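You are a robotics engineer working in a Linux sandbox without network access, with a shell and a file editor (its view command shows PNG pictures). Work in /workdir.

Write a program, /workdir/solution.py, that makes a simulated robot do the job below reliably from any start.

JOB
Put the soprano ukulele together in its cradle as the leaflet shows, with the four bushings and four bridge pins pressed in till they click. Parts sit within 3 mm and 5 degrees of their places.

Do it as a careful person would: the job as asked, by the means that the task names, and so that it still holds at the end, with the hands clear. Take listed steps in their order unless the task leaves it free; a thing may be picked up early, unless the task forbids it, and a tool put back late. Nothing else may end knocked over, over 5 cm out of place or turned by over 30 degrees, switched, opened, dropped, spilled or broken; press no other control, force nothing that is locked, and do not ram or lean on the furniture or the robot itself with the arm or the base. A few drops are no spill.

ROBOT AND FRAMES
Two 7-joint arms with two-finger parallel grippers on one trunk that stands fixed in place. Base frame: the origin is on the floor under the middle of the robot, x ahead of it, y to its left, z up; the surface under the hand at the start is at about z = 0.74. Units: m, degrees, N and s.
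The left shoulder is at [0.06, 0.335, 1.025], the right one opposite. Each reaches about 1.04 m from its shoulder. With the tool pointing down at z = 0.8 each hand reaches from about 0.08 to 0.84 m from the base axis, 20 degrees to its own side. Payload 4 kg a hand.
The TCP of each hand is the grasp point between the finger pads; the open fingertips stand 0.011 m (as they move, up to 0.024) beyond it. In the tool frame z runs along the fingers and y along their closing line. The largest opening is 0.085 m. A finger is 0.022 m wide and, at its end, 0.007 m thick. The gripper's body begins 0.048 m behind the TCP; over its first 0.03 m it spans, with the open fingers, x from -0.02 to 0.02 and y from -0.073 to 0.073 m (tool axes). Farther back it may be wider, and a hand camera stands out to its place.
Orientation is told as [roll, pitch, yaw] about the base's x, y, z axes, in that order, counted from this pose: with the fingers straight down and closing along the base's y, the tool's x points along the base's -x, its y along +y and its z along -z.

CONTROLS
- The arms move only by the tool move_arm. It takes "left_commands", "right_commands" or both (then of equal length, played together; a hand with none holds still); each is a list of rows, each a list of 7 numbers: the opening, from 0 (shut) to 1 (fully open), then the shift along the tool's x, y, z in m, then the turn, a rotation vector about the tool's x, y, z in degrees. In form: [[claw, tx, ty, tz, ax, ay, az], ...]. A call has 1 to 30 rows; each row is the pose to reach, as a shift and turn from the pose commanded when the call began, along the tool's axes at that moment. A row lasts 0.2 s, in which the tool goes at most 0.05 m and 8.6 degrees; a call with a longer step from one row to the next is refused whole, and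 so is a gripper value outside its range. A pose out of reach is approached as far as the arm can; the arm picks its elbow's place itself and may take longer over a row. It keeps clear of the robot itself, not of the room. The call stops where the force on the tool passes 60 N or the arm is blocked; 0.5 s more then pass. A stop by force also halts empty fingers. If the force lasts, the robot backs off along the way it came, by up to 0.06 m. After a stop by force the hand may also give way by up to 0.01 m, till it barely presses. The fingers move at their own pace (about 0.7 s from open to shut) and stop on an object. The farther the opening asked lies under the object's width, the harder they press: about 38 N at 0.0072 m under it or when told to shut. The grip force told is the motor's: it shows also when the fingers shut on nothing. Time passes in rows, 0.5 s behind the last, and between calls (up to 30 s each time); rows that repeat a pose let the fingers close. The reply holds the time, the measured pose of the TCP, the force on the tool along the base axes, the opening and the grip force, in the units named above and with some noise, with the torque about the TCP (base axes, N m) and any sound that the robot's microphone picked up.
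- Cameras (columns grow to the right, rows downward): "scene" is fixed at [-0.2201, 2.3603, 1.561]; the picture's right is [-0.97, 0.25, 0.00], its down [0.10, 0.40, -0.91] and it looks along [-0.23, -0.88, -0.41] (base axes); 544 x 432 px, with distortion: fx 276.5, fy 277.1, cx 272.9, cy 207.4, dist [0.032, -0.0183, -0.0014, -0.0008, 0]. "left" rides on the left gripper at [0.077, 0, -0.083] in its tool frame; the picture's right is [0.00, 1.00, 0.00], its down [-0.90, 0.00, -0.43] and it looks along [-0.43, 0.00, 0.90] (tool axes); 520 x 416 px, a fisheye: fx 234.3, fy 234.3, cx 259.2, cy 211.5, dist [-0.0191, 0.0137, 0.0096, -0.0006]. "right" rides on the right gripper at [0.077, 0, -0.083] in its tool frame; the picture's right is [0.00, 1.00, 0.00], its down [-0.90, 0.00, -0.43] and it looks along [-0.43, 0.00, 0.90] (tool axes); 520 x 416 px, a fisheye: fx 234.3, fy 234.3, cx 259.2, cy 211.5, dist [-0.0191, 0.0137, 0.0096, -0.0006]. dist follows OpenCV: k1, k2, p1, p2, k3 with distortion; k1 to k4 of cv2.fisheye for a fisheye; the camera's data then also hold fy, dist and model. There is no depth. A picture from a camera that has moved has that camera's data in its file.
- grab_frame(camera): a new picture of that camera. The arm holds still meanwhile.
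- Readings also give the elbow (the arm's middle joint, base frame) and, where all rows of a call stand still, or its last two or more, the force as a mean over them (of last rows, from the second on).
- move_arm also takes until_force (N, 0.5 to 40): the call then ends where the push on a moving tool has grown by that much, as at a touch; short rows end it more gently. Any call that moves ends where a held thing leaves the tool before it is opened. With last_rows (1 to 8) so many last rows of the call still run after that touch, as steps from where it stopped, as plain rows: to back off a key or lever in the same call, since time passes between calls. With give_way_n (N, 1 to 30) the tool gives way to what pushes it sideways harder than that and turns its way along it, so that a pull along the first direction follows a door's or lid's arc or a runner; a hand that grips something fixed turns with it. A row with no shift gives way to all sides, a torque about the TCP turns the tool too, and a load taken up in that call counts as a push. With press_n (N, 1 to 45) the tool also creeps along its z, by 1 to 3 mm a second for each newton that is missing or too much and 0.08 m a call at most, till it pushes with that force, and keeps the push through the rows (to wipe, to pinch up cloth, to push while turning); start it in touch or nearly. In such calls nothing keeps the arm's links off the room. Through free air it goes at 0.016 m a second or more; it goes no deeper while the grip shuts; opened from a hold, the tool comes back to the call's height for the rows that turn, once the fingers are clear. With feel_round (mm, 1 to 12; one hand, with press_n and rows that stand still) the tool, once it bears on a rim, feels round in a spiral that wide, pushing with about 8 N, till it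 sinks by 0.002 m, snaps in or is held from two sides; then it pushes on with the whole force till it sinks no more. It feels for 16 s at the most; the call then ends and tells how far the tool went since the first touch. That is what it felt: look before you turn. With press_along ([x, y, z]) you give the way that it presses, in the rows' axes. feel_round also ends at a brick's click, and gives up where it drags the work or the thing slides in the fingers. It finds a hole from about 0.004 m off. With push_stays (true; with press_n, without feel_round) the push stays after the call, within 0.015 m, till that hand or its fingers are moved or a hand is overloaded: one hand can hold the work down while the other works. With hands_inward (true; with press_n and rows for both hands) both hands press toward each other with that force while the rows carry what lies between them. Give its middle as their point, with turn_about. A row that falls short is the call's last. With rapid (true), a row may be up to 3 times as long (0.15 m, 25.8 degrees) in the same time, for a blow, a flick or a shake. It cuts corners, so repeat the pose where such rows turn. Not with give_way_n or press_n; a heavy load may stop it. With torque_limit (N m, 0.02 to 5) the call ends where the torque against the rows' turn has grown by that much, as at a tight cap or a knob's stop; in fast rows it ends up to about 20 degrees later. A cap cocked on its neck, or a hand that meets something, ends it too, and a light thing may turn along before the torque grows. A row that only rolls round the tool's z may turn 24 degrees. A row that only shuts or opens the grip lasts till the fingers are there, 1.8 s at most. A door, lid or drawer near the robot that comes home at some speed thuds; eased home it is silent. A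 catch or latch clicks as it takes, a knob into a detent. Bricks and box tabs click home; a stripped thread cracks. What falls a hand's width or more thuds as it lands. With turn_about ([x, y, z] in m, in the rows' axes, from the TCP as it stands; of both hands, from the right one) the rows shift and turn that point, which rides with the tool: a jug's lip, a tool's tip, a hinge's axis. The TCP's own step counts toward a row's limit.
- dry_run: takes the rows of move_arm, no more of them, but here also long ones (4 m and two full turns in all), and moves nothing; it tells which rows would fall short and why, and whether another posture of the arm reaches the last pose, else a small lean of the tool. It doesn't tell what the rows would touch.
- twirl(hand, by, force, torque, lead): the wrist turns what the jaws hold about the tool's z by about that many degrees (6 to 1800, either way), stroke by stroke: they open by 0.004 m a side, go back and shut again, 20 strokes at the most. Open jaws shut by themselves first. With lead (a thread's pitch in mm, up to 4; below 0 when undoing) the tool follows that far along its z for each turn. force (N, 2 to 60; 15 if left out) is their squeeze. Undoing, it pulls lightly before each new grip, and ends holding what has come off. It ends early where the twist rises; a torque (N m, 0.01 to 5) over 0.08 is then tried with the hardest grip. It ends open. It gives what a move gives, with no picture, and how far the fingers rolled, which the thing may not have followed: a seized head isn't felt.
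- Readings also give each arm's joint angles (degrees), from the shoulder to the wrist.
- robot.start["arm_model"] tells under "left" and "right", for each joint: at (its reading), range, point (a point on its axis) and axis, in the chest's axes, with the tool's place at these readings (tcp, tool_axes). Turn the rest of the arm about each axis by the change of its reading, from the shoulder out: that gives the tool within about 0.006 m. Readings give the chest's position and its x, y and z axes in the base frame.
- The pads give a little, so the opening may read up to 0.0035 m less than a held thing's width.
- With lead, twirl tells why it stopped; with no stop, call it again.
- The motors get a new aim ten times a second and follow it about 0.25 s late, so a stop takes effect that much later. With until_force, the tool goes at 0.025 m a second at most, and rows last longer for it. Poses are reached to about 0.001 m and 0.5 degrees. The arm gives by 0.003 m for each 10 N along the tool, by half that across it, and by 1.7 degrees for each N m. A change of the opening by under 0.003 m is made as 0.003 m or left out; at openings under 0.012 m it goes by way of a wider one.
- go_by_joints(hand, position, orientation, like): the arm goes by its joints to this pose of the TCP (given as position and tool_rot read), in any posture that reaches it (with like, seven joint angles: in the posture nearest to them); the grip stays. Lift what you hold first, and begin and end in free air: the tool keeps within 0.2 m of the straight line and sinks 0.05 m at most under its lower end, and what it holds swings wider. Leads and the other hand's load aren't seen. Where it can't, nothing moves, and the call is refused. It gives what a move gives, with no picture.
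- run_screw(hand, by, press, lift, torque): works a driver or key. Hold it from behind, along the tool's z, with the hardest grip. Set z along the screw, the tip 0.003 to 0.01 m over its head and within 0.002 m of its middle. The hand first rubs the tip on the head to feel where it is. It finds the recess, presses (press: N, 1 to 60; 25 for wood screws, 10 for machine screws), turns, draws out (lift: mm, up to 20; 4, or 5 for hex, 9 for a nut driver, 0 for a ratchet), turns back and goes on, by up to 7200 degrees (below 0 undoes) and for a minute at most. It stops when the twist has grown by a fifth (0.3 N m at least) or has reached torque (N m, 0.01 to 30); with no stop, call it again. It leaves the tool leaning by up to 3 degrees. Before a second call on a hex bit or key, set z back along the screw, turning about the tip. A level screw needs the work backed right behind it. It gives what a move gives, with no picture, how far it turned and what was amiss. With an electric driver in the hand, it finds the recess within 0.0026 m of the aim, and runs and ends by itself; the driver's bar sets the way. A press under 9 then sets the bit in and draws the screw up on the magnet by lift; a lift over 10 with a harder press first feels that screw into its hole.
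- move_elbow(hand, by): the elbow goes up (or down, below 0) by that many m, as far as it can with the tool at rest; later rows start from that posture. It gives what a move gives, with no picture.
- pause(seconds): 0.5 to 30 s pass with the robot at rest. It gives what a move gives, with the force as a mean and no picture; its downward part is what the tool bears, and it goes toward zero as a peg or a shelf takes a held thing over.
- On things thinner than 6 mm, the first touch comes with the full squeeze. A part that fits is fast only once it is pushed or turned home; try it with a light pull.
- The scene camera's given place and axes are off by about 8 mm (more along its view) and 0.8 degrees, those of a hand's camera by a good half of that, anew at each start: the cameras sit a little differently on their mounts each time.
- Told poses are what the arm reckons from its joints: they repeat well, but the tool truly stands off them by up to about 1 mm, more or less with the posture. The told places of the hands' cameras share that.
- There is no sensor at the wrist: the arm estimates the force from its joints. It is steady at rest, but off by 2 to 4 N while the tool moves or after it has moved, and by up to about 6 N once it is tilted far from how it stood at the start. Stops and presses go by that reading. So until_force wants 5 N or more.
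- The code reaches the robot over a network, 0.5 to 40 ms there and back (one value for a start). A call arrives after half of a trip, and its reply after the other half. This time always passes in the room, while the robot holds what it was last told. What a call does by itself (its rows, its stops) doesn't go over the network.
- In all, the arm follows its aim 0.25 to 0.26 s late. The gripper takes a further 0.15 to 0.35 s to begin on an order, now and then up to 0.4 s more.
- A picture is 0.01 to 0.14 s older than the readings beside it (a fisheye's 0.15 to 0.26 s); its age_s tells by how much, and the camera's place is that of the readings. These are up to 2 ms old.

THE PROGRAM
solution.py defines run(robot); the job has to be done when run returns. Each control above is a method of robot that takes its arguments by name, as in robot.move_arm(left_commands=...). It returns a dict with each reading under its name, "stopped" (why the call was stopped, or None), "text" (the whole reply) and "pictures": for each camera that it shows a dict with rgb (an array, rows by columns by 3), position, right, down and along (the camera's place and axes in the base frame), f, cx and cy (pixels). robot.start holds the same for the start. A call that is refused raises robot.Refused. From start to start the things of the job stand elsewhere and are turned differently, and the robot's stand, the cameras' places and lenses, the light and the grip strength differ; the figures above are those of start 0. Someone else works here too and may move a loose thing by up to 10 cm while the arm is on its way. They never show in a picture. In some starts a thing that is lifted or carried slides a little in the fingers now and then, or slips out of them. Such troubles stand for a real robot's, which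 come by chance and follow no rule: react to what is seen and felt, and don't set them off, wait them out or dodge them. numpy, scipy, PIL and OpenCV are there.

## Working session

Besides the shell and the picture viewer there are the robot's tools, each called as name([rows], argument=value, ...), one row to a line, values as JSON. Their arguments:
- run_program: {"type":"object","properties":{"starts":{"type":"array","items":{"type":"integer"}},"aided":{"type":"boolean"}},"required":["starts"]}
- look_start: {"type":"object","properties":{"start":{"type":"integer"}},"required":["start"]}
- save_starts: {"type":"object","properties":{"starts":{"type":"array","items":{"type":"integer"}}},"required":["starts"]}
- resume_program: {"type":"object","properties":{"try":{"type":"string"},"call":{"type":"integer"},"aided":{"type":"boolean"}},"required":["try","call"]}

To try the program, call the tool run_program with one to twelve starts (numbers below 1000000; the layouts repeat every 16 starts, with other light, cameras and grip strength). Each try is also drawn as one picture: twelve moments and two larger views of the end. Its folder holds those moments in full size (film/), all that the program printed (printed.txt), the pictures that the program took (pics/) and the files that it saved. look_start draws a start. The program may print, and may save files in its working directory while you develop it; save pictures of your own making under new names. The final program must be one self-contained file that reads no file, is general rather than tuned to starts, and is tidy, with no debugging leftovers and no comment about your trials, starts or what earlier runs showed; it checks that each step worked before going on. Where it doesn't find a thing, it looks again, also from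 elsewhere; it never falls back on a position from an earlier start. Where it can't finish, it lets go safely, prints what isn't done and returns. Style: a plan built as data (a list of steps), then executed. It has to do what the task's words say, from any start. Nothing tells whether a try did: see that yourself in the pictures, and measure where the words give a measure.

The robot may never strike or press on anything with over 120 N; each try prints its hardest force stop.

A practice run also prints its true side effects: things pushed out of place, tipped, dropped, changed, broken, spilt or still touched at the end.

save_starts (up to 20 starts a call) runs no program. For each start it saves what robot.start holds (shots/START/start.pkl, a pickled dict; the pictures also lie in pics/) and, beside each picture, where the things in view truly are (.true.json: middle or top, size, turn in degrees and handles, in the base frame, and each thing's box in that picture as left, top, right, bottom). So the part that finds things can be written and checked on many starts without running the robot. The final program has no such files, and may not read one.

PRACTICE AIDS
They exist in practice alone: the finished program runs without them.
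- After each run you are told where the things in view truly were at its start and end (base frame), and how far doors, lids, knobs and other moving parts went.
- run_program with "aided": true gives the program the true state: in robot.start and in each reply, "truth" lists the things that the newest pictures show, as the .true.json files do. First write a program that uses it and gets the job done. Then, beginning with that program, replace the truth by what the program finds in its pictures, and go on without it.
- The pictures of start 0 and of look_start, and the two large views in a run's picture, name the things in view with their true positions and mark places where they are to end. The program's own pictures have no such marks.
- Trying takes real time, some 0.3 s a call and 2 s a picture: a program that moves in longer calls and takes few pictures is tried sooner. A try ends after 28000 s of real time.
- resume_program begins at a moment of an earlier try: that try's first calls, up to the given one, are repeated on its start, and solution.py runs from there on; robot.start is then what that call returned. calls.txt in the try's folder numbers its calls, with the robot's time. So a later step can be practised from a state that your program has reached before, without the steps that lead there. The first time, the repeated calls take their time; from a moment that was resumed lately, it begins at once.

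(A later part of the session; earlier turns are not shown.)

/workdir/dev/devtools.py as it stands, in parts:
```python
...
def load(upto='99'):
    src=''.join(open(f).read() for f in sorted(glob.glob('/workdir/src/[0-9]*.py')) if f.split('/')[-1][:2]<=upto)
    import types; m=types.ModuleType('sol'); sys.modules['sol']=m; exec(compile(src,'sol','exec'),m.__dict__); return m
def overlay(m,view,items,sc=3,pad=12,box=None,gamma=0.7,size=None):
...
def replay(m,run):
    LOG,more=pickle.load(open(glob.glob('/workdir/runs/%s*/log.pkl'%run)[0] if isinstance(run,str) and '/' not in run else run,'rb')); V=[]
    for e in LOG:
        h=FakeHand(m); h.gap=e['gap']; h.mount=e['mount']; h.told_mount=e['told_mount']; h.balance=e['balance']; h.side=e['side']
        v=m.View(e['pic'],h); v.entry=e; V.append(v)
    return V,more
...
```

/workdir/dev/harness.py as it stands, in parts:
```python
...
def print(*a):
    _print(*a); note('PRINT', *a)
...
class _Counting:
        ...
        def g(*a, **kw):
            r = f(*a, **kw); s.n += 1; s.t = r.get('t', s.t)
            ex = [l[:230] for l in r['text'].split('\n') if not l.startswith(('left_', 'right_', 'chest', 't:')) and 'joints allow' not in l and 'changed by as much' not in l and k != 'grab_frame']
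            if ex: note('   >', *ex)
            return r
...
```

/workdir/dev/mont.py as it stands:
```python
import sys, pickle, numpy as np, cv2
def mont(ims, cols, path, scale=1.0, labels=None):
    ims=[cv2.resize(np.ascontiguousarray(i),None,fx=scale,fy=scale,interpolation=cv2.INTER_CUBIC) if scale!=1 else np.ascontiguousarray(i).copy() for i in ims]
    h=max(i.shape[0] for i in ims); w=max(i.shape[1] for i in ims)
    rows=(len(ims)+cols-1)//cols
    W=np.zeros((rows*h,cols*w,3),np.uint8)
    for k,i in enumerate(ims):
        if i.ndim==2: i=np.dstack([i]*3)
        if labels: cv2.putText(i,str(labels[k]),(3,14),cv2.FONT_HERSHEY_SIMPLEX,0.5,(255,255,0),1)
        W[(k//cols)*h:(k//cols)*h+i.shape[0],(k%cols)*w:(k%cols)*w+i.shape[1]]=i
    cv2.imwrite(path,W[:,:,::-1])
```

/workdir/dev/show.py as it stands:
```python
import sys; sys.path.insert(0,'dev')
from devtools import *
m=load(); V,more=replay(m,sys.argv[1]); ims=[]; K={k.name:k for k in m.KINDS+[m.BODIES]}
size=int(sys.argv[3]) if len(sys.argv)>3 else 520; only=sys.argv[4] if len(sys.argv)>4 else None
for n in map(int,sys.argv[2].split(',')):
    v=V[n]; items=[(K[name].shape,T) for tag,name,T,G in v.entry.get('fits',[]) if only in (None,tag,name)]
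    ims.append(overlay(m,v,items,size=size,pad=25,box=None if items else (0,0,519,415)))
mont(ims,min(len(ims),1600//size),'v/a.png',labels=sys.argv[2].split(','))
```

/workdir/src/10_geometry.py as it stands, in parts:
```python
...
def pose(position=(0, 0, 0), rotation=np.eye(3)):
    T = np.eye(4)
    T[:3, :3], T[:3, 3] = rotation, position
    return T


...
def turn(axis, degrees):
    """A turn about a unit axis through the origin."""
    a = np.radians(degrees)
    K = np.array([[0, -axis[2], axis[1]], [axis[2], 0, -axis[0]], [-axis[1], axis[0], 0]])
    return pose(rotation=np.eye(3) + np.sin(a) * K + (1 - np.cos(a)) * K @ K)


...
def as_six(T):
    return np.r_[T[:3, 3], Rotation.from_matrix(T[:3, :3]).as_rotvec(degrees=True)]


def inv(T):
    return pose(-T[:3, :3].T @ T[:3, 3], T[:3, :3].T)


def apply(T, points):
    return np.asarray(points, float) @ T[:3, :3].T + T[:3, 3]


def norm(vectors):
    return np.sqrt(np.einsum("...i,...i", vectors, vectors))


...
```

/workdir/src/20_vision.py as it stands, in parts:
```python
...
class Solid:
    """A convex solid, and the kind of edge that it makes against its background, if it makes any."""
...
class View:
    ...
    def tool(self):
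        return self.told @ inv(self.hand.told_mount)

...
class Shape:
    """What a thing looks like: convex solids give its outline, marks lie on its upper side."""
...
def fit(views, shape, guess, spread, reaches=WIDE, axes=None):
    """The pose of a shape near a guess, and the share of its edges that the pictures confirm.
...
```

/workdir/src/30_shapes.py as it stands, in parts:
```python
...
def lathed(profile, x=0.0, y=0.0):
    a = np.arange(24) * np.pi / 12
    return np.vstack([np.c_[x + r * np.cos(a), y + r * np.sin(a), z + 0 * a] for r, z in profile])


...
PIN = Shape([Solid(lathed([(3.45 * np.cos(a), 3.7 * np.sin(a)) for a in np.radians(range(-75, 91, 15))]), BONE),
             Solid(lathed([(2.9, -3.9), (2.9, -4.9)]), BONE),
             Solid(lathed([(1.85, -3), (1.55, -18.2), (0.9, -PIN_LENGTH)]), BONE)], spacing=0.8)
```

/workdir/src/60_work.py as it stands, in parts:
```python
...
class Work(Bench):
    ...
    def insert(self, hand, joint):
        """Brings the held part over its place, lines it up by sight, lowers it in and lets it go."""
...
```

resume_program(try="023_start14", call=371, aided=true)

```text
start 14: the program ran to its end; ended at 931 s after 257 calls; force stops 0; side effects: none; picture: runs/024_start14/film.png
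truly, at the start (base frame, m): ukulele neck middle [0.778, -0.125, 0.779], turned -90.0 degrees; fretboard middle [0.785, 0.171, 0.765], turned -90.0 degrees; bone nut middle [0.775, -0.315, 0.766], turned -90.0 degrees; bridge middle [0.77, 0.35, 0.765], turned -90.0 degrees; bone saddle middle [0.61, 0.31, 0.766], turned -90.0 degrees; bridge pin middle [0.541, 0.429, 0.743], turned -96.0 degrees; bridge pin middle [0.526, 0.309, 0.743], turned 159.0 degrees; tuner bushing middle [0.58, -0.28, 0.764], turned -90.0 degrees; tuner bushing middle [0.61, -0.325, 0.764], turned -90.0 degrees; tuner bushing middle [0.64, -0.28, 0.764], turned -90.0 degrees; tuner bushing middle [0.67, -0.325, 0.764], turned -90.0 degrees; soprano ukulele body middle [0.633, 0.155, 0.784], turned -90.0 degrees; ukulele workboard middle [0.685, 0.02, 0.767], turned -90.0 degrees
truly, at the end (base frame, m): ukulele neck middle [0.634, -0.089, 0.794], turned -90.0 degrees; fretboard middle [0.634, -0.027, 0.81], turned -90.0 degrees; bone nut middle [0.634, -0.136, 0.81], turned -90.0 degrees; bridge middle [0.631, 0.219, 0.812], turned -89.0 degrees; bone saddle middle [0.631, 0.212, 0.816], turned -89.0 degrees; bridge pin middle [0.65, 0.225, 0.812], turned 109.0 degrees; bridge pin middle [0.638, 0.246, 0.811], turned -113.0 degrees; bridge pin middle [0.655, 0.243, 0.811], turned 69.0 degrees; bridge pin middle [0.639, 0.226, 0.825], turned -133.0 degrees; tuner bushing middle [0.65, -0.169, 0.808], turned -50.0 degrees; tuner bushing middle [0.618, -0.169, 0.808], turned -91.0 degrees; tuner bushing middle [0.65, -0.204, 0.808], turned -90.0 degrees; tuner bushing middle [0.618, -0.204, 0.808], turned -90.0 degrees; soprano ukulele body middle [0.632, 0.156, 0.784], turned -89.0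 degrees; ukulele workboard middle [0.685, 0.02, 0.767], turned -90.0 degrees; ukulele leaflet middle [0.958, 0.097, 0.873], turned -91.0 degrees
pin 1: it is not home
pin 1: something is in the way of the fingers
pin 2: it is not where it was seen
pin 2: it is not home
pin 2: it is not where it was seen
pin 2: it is not where it was seen
pin 2: it does not show in its place
pin 2: there is no room for the fingers beside the pin
~~~~~~~~~~~~~^^^^^^^^^^^^^^^^^^^^^^^^^^^^^^^^^^^^^^^^^^^^^^
  File "solution.py", line 1579, in g
    r = f(*a, **kw); s.n += 1; s.t = r.get('t', s.t)
           ~~~~~~~~~~~~^^
Refused: 1.0741176470588234 is not a number from 0 to 1
```

```bash
cd /workdir && cut -c1-200 runs/024_start14/notes.txt | head -90; python3 dev/show.py 024 2,3,4,5,6 320
```

```text
 372  476.8 ==== step 16 fit pin 1 real 0
 375  484.2 examine pin [-0.55 -0.19  0.56 -0.01 -2.02 -0.25] [0.78] #0
 378  487.0 examine pin [-0.01 -1.55 -0.39 -0.01 -0.24 -0.03] [0.82 0.62] #1
 381  491.7 floor -0.47 [-2.7  0.6  8.2]
 383  493.9 grip 7.30 -0.50
 388  502.4 hold pin [-0.13 -0.   -0.01 -0.   -0.04  0.  ] [0.32] #2
 390  504.0 hold pin [-2.13  0.   -0.25 -0.   -0.27  0.  ] [0.6] #3
 393  507.1 hold pin [-2.48  0.   -0.25  0.   -0.29 -0.  ] [0.63] #4
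 393  507.1 base bridge [-0.8   0.79 -1.67  0.   -0.01 -0.27] [0.71 0.8  0.48] #4
 395  510.3 lowered 16.29 [-2.6 -2.5  3.2] [16.23  0.56 -1.5   0.06  0.3   0.25]
 396  527.5    > the left tool went since the first touch: [0.0016, 0.0022, -0.0026]
 396  527.5 felt 13.39 [-5.6 -0.5  7.3] [13.18 -2.02 -2.58  1.64  0.59 -0.12]
 398  529.2 hold pin [-0.57  0.   -0.07 -0.   -0.06  0.  ] [0.56] #5
 398  529.2 base bridge [-0.08 -0.27 -0.22 -0.   -0.02 -0.1 ] [0.71 0.8  0.02] #5
 400  532.5 lowered 13.81 [-0.7 -0.6  3.3] [13.65  0.66 -2.16 -0.06  0.09 -0.04]
 401  542.3    > the left tool went since the first touch: [0.0036, 0.0066, -0.0122] stopped in row 2 (left hand): it sank and bears again, or is held from two sides; the commanded pose is now the mea
 401  542.3 felt 1.41 [-2.   0.1  0.6] [ 0.89 -5.76 -4.39 -0.95  0.59  0.18]
 411  554.4 base bridge [ 1.34  3.31  1.33  0.01 -0.02  0.94] [0.86 0.73] #7
 411  554.4 inspect pin [ 4.88  1.15  2.04 -0.66 -1.9   0.  ] [0.33 0.78] #7
 411  554.4 misfit 5.28 2.05 2.01
 411  554.4 PRINT pin 1: it is not home
 411  554.4 TROUBLE [  19.75  170.47   56.51 -127.3   127.18   -0.1 ]
 416  563.4 examine pin [-0.35  2.15 -0.05  0.01 -0.14  0.62] [0.45] #8
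 419  565.9 examine pin [ 0.35  2.43  1.63  0.1  -0.29  1.47] [0.48 0.47] #9
 422  570.3 floor -15.22 [-1.3 -0.9  0.8]
 423  571.2 PRINT pin 1: something is in the way of the fingers
 423  571.2 TROUBLE [  6.63 137.11  20.3   99.22 -53.64  92.66]
 437  603.8 examine pin [ 0.32 -0.07 -0.12 -0.01  0.97  0.12] [0.86] #12
 440  606.5 examine pin [-0.11 -1.08 -0.23  0.   -1.   -0.12] [0.83 0.73] #13
 443  611.1 floor -0.64 [-0.6 -0.8  6.5]
 445  613.4 grip 6.70 -0.12
 451  627.0 hold pin [ 0.74  0.    0.06  0.    0.04 -0.  ] [0.29] #14
 453  628.5 hold pin [-1.73 -0.   -0.17  0.   -0.11  0.  ] [0.62] #15
 456  631.6 hold pin [ 1.1  -0.    0.06 -0.    0.01  0.  ] [0.32] #16
 456  631.6 base bridge [-0.71  0.45 -1.58  0.02  0.01  0.12] [0.52 0.81 0.46] #16
 458  635.1 lowered 9.51 [-0.5 -1.6  3.5] [ 9.45 -0.47 -1.09  0.18  0.28 -0.03]
 467  647.3 base bridge [0.88 0.37 1.33 0.01 0.   0.6 ] [0.78 0.72] #18
 467  647.3 inspect pin [-1.14  0.05  9.69 -0.31  1.08  0.  ] [0.34 0.67] #18
 467  647.3 misfit 1.30 9.70 1.12
 470  652.9 touch 5.44 [0.9 1.9 2.9]
 471  658.7    > heard: snap
 471  658.7 pushed -0.26 [-0.3 -0.8  5.2] 1
 473  660.5 ==== step 17 fit pin 2 real 100
 477  672.3 examine pin [ 0.31 -0.08  0.55  0.    0.28  0.03] [0.88] #19
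 481  683.0 examine pin [ 0.12 -0.37 -0.01 -0.    0.54  0.06] [0.86 0.4 ] #20
 481  683.0 PRINT pin 2: it is not where it was seen
 481  683.0 TROUBLE [ 59.07 307.31 -25.77 -92.19 154.56  -0.29]
 494  715.5 examine pin [ 0.21 -0.06  0.42  0.   -1.05 -0.12] [0.96] #23
 497  718.2 examine pin [-0.15 -0.25 -0.07  0.05 -0.72 -0.08] [0.93 0.76] #24
 500  723.1 floor -2.03 [0.9 1.  4.3]
 502  725.5 grip 7.30 -0.29
 512  738.8 examine pin [-1.73  0.44 -3.12  0.02  0.14  0.02] [0.95] #25
 515  741.5 examine pin [-0.05  1.81  0.46  0.04 -0.2  -0.02] [0.97 0.48] #26
 518  745.9 floor -1.46 [-1.   1.9  6.1]
 520  748.1 grip 7.30 0.27
 525  759.3 hold pin [ 0.21 -0.    0.02 -0.    0.01  0.  ] [0.22] #27
 527  760.9 hold pin [-1.22  0.   -0.1  -0.   -0.05 -0.  ] [0.34] #28
 530  764.1 hold pin [-1.5  -0.   -0.14  0.   -0.09  0.  ] [0.63] #29
 530  764.1 base bridge [-0.6   0.12 -1.02  0.02  0.02  0.24] [0.81 0.78 0.41] #29
 532  767.4 lowered 15.87 [-1.3 -0.6  0.8] [15.67 -0.06 -2.54 -0.25  0.63  0.04]
 533  783.6    > the left tool went since the first touch: [-0.0008, 0.0022, -0.0125] stopped in row 2 (left hand): it sank and bears again, or is held from two sides; the commanded pose is now the me
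 533  783.6 felt 3.77 [-0.6 -2.1  1.3] [ 3.36 -1.03 -3.52 -0.13  0.65  0.37]
 543  795.5 base bridge [ 0.33 -0.49  0.62  0.01  0.01 -0.66] [0.73 0.66] #31
 543  795.5 inspect pin [ 2.83  4.21  5.33  5.81  2.61 -0.  ] [0.36 0.78] #31
 543  795.5 misfit 5.65 5.38 6.37
 543  795.5 PRINT pin 2: it is not home
 543  795.5 TROUBLE [   2.02  173.87   55.86 -129.06  125.44   -0.13]
 548  803.6 examine pin [ 2.62  3.52 -0.33  0.02 -0.11 -0.7 ] [0.32] #32
 548  803.6 PRINT pin 2: it is not where it was seen
 548  803.6 TROUBLE [-15.28 144.81  28.88 105.56 -53.5   81.65]
 560  826.5 examine pin [-1.07  0.1  -0.91  0.   -1.9  -0.23] [0.3] #35
 560  826.5 PRINT pin 2: it is not where it was seen
 560  826.5 TROUBLE [ -26.58  255.     10.26  129.74 -124.58    0.06]
 572  848.1 examine pin [-0.1  -0.2   0.23 -0.01 -1.13 -0.14] [0.95] #38
 575  850.8 examine pin [ 0.1  -0.96 -0.2   0.01  0.19  0.02] [0.94 0.51] #39
 578  855.5 floor 0.15 [-3.1 -0.1  8.7]
 580  862.1 grip 6.70 -0.58
 590  875.6 examine pin [-1.38 -0.07 -0.35 -0.01 -0.89 -0.11] [0.99] #40
 593  878.8 examine pin [-0.08  0.12  0.    0.01 -0.07 -0.01] [0.92 0.55] #41
 596  883.3 floor 0.13 [-2. -1.  9.]
 598  885.9 grip 6.70 -0.71
 603  895.7 hold pin [ 0.3  -0.    0.02 -0.    0.    0.  ] [0.31] #42
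 605  897.3 hold pin [-1.16  0.   -0.13 -0.   -0.09  0.  ] [0.62] #43
 608  900.5 hold pin [-1.1  -0.   -0.1  -0.   -0.06  0.  ] [0.83] #44
 608  900.5 base bridge [-0.82 -0.24 -0.97 -0.01 -0.02 -0.39] [0.72 0.71 0.27] #44
 610  904.1 lowered 10.39 [-0.5  0.8  5.2] [10.34 -0.37 -1.05  0.2   0.13  0.05]
 619  915.9 base bridge [ 0.68  0.31  1.76  0.01 -0.01  0.51] [0.73 0.71] #46
 619  915.9 inspect pin [ 2.31  0.31 -3.57  1.28  1.47 -0.  ] [0.16 0.42] #46
 619  915.9 PRINT pin 2: it does not show in its place
 619  915.9 TROUBLE [   3.84  172.29   56.44 -127.61  126.73   -0.03]
```

View /workdir/v/a.png

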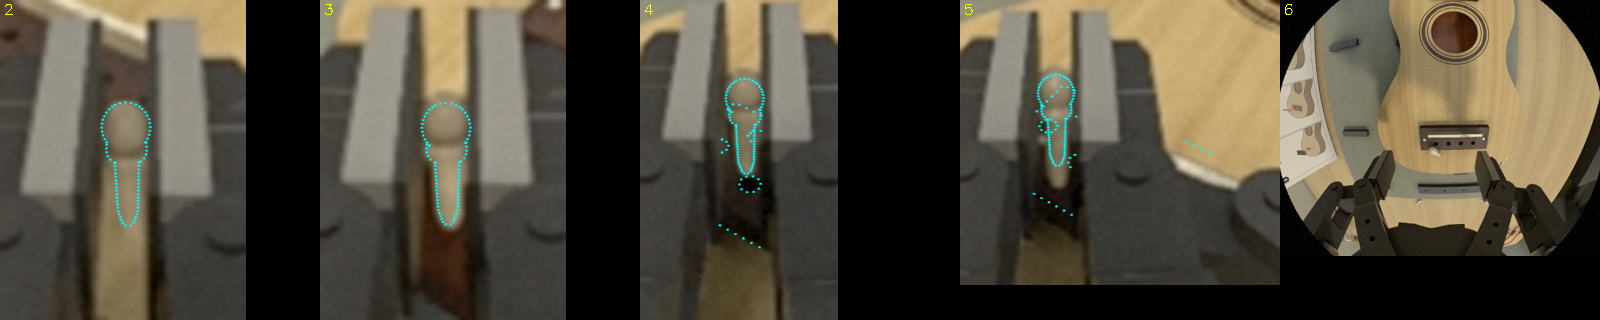

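```bash
cd /workdir && export OMP_NUM_THREADS=1 && cat > dev/t.py <<'E'
import sys; sys.path.insert(0,'dev')
from devtools import *
m=load(); V,more=replay(m,'024'); ims=[]; ns=(2,3,4,5,15,16,28,29,43,44)
for n in ns:
    v=V[n]; G=[G for tag,name,T,G in v.entry['fits'] if tag=='hold'][0]
    held=m.inv(v.tool)@G
    tr=[t for t in v.entry['truth'] if t['name']=='bridge pin' and m.norm(np.array(t['centre'])*1000-v.tool[:3,3])<32]
    print(n,'held ball',held[:3,3],'mid',m.apply(held,m.PIN.middle),'axis',held[:3,2],[(m.apply(m.inv(v.tool),np.array(t['centre'])*1000),t['tilt']) for t in tr])
    ims.append(overlay(m,v,[(m.PIN,G)],sc=6,box=(236,212,288,312),gamma=0.55))
print(m.as_six(m.inv(v.hand.told_mount)@v.hand.mount))
mont(ims,5,'v/a.png',labels=ns)
E
python3 dev/t.py
```

```text
2 held ball [-7.16  0.   21.  ] mid [-15.85   0.    22.03] axis [ 0.99 -0.   -0.12] [(array([-15.67,   0.53,  20.44]), 4)]
3 held ball [-7.16  0.   21.  ] mid [-15.85   0.    22.03] axis [ 0.99 -0.   -0.12] [(array([-14.84,   0.29,  20.44]), 4)]
4 held ball [-7.16  0.   21.  ] mid [-15.85   0.    22.03] axis [ 0.99 -0.   -0.12] [(array([-15.12,   0.78,  20.45]), 4)]
5 held ball [-7.16  0.   21.  ] mid [-15.85   0.    22.03] axis [ 0.99 -0.   -0.12] [(array([-13.18,   0.18,  17.1 ]), 21)]
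15 held ball [-6.66 -0.   21.37] mid [-15.35  -0.    22.4 ] axis [ 0.99 -0.   -0.12] [(array([-15.23,   0.55,  21.99]), 0)]
16 held ball [-6.66 -0.   21.37] mid [-15.35  -0.    22.4 ] axis [ 0.99 -0.   -0.12] [(array([-15.43,   0.17,  21.91]), 0)]
28 held ball [-6.46  0.   21.78] mid [-15.15   0.    22.85] axis [ 0.99 -0.   -0.12] [(array([-14.17,   0.4 ,  20.46]), 7)]
29 held ball [-6.46  0.   21.78] mid [-15.15   0.    22.85] axis [ 0.99 -0.   -0.12] [(array([-14.25,  -0.22,  20.43]), 6)]
43 held ball [-6.57  0.   20.82] mid [-15.25   0.    21.9 ] axis [ 0.99 -0.   -0.12] [(array([-14.2 ,   0.98,  21.29]), 1)]
44 held ball [-6.57  0.   20.82] mid [-15.25   0.    21.9 ] axis [ 0.99 -0.   -0.12] [(array([-14.07,   0.4 ,  21.52]), 0)]
[ 3.57  3.42  2.91  0.36  0.47 -0.29]
```

View /workdir/v/a.png

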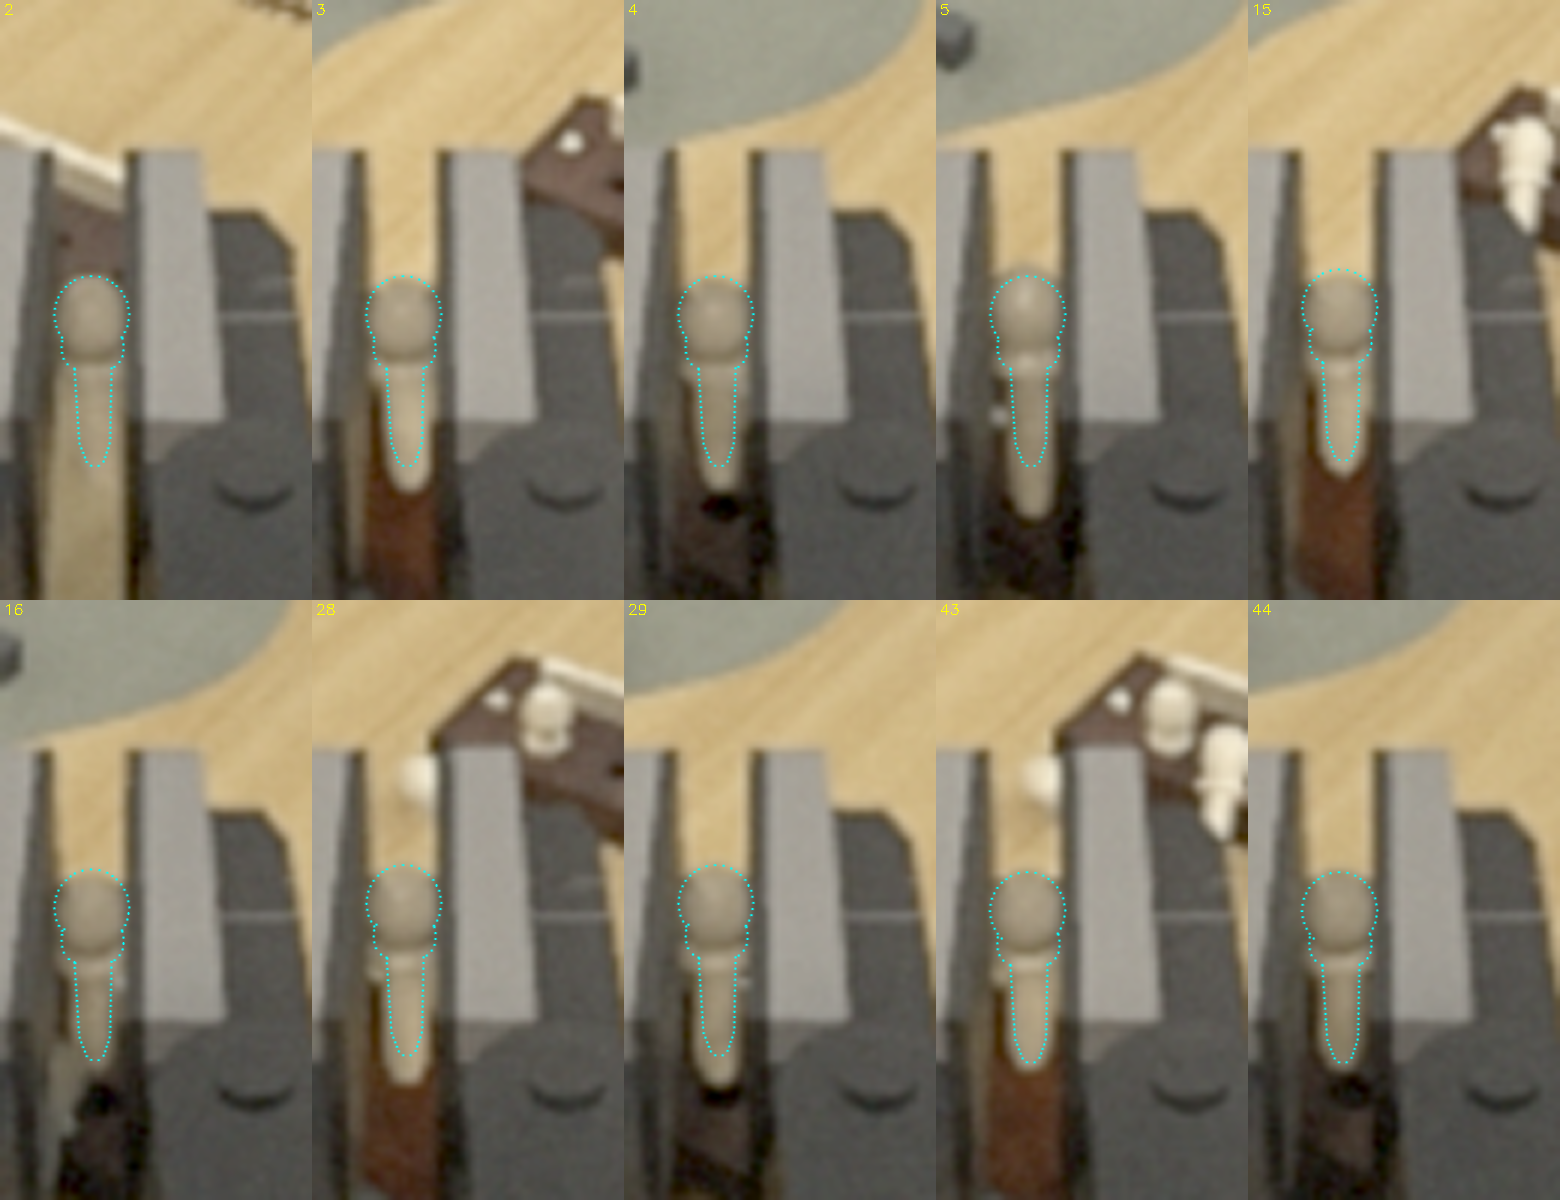

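```bash
cd /workdir && export OMP_NUM_THREADS=1 && cat > dev/t2.py <<'E'
import sys; sys.path.insert(0,'dev')
from devtools import *
m=load(); V,more=replay(m,'024')
for n in (6,7,17,18,30,31,45,46):
    v=V[n]; print(n,[(t['centre'],t['tilt']) for t in v.entry['truth'] if t['name']=='bridge pin' and t['centre'][2]>0.8])
mont([overlay(m,V[n],[],sc=2.6,box=(185,200,335,310) if k%2==0 else (185,90,335,200)) for k,n in enumerate((6,7,17,18,30,31,45,46))],4,'v/a.png',labels=(6,7,17,18,30,31,45,46))
E
python3 dev/t2.py
```

```text
6 [([0.651, 0.235, 0.817], 52)]
7 [([0.651, 0.235, 0.817], 52)]
17 [([0.65, 0.225, 0.821], 2), ([0.655, 0.243, 0.811], 84)]
18 [([0.65, 0.225, 0.821], 2), ([0.655, 0.243, 0.811], 84)]
30 [([0.651, 0.224, 0.812], 0), ([0.636, 0.237, 0.817], 52), ([0.654, 0.243, 0.811], 84)]
31 [([0.651, 0.224, 0.812], 0), ([0.636, 0.237, 0.817], 52), ([0.654, 0.243, 0.811], 84)]
45 [([0.65, 0.225, 0.812], 0), ([0.638, 0.246, 0.811], 83), ([0.655, 0.243, 0.811], 90), ([0.639, 0.226, 0.825], 12)]
46 [([0.65, 0.225, 0.812], 0), ([0.638, 0.246, 0.811], 83), ([0.655, 0.243, 0.811], 90), ([0.639, 0.226, 0.825], 12)]
```

View /workdir/v/a.png

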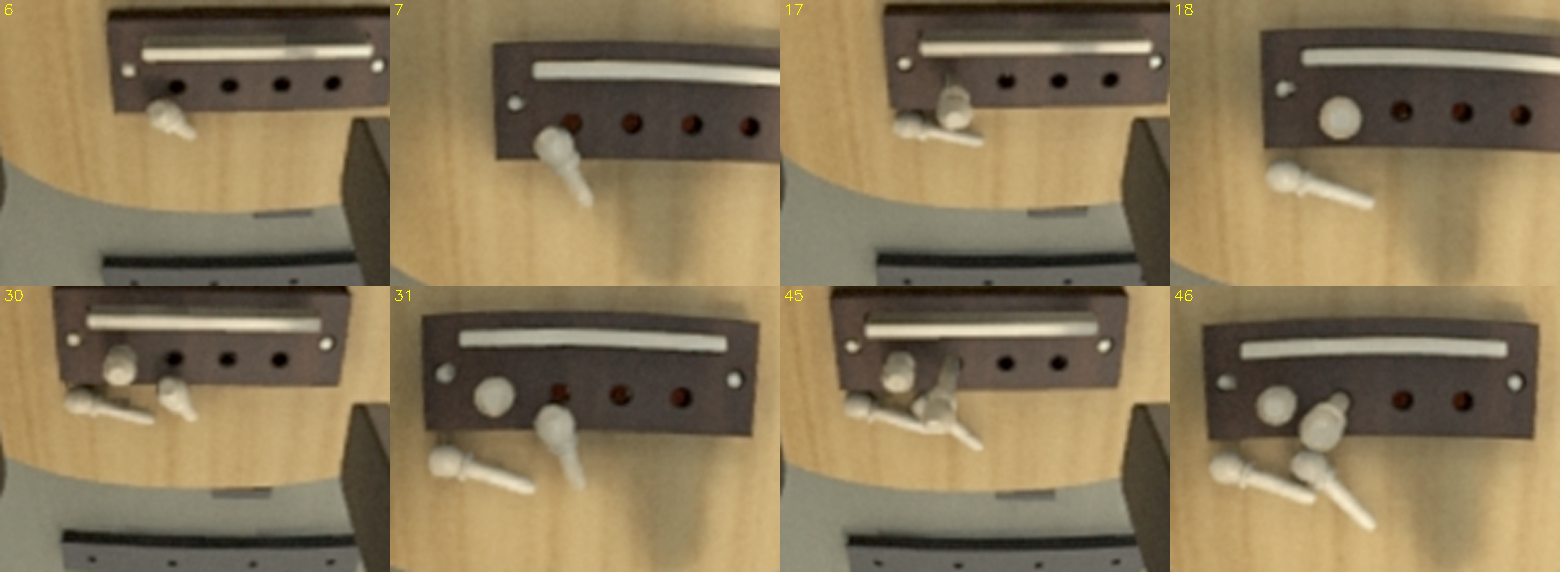

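```bash
cd /workdir && export OMP_NUM_THREADS=1 && cat > dev/t.py <<'E'
import sys; sys.path.insert(0,'dev')
from devtools import *
m=load(); ims=[]; lab=[]
ball=m.lathed([(3.45*np.cos(a),3.7*np.sin(a)) for a in np.radians(range(-75,91,15))])
def mk(L,r):
    return m.Shape([m.Solid(ball,m.RED,m.RISE), m.Solid(m.lathed([(2.9,-3.9),(2.9,-4.9)])), m.Solid(m.lathed([(3.45,0),(3.45,-5)])),
       m.Solid(m.lathed([(r+0.25,-3),(r,-L+2.2),(0.8*r,-L+0.8),(0.4*r,-L)]),m.GREY)],spacing=0.5)
for run,ns in (('024',(3,4,5,15,16,28,29,43,44)),('023',(9,15))):
  V,more=replay(m,run)
  for n in ns:
    v=V[n]; G=[G for tag,name,T,G in v.entry['fits'] if tag=='hold'][0]
    tr=[t for t in v.entry['truth'] if t['name']=='bridge pin' and m.norm(np.array(t['centre'])*1000-v.tool[:3,3])<32]
    sh=mk(21.6,1.8); axes=m.pose(G[:3,3],v.tool[:3,:3])
    fits=[m.fit([v],sh,axes@m.turn(m.Y,a)@m.inv(axes)@G,[1.5,0.3,0.15,0,10,2],(5,4,3,2,2),axes) for a in (0,-8,-16,8)]
    f=max(fits,key=lambda f:f.score)
    print(n,[t['tilt'] for t in tr],m.as_six(m.inv(axes)@f.pose@m.inv(G)@axes),np.array([g.score for g in fits]))
    ims.append(overlay(m,v,[(sh,f.pose)],sc=5,box=(236,212,288,312),gamma=0.55)); lab.append(n)
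mont(ims,6,'v/a.png',labels=lab)
E
python3 dev/t.py
```

```text
3 [4] [-0.29 -0.03 -0.01  0.   -6.94 -1.14] [0.73 0.73 0.73 0.73]
4 [4] [-0.33 -0.1  -0.01 -0.13 -6.73 -0.92] [0.76 0.76 0.76 0.76]
5 [21] [  1.24  -0.05   0.    -0.   -24.17  -1.25] [0.79 0.78 0.79 0.78]
15 [0] [-0.52 -0.09 -0.01 -0.   -2.18 -0.03] [0.74 0.74 0.74 0.74]
16 [0] [-0.55 -0.13 -0.01  0.04 -2.53  0.29] [0.71 0.72 0.72 0.71]
28 [7] [-0.2   0.06 -0.01 -0.04 -9.37 -0.25] [0.76 0.76 0.76 0.76]
29 [6] [-0.13 -0.06  0.   -0.   -9.78 -0.04] [0.83 0.83 0.83 0.83]
43 [1] [ 0.25  0.1   0.    0.04 -2.23  0.29] [0.73 0.73 0.73 0.72]
44 [0] [ 0.31 -0.06  0.    0.04 -2.36  0.3 ] [0.91 0.91 0.91 0.91]
9 [1] [-0.21 -0.11 -0.    0.09 -2.28  0.64] [0.73 0.73 0.73 0.62]
15 [1] [ 0.08  0.02  0.    0.04 -2.65  0.26] [0.68 0.68 0.68 0.68]
```

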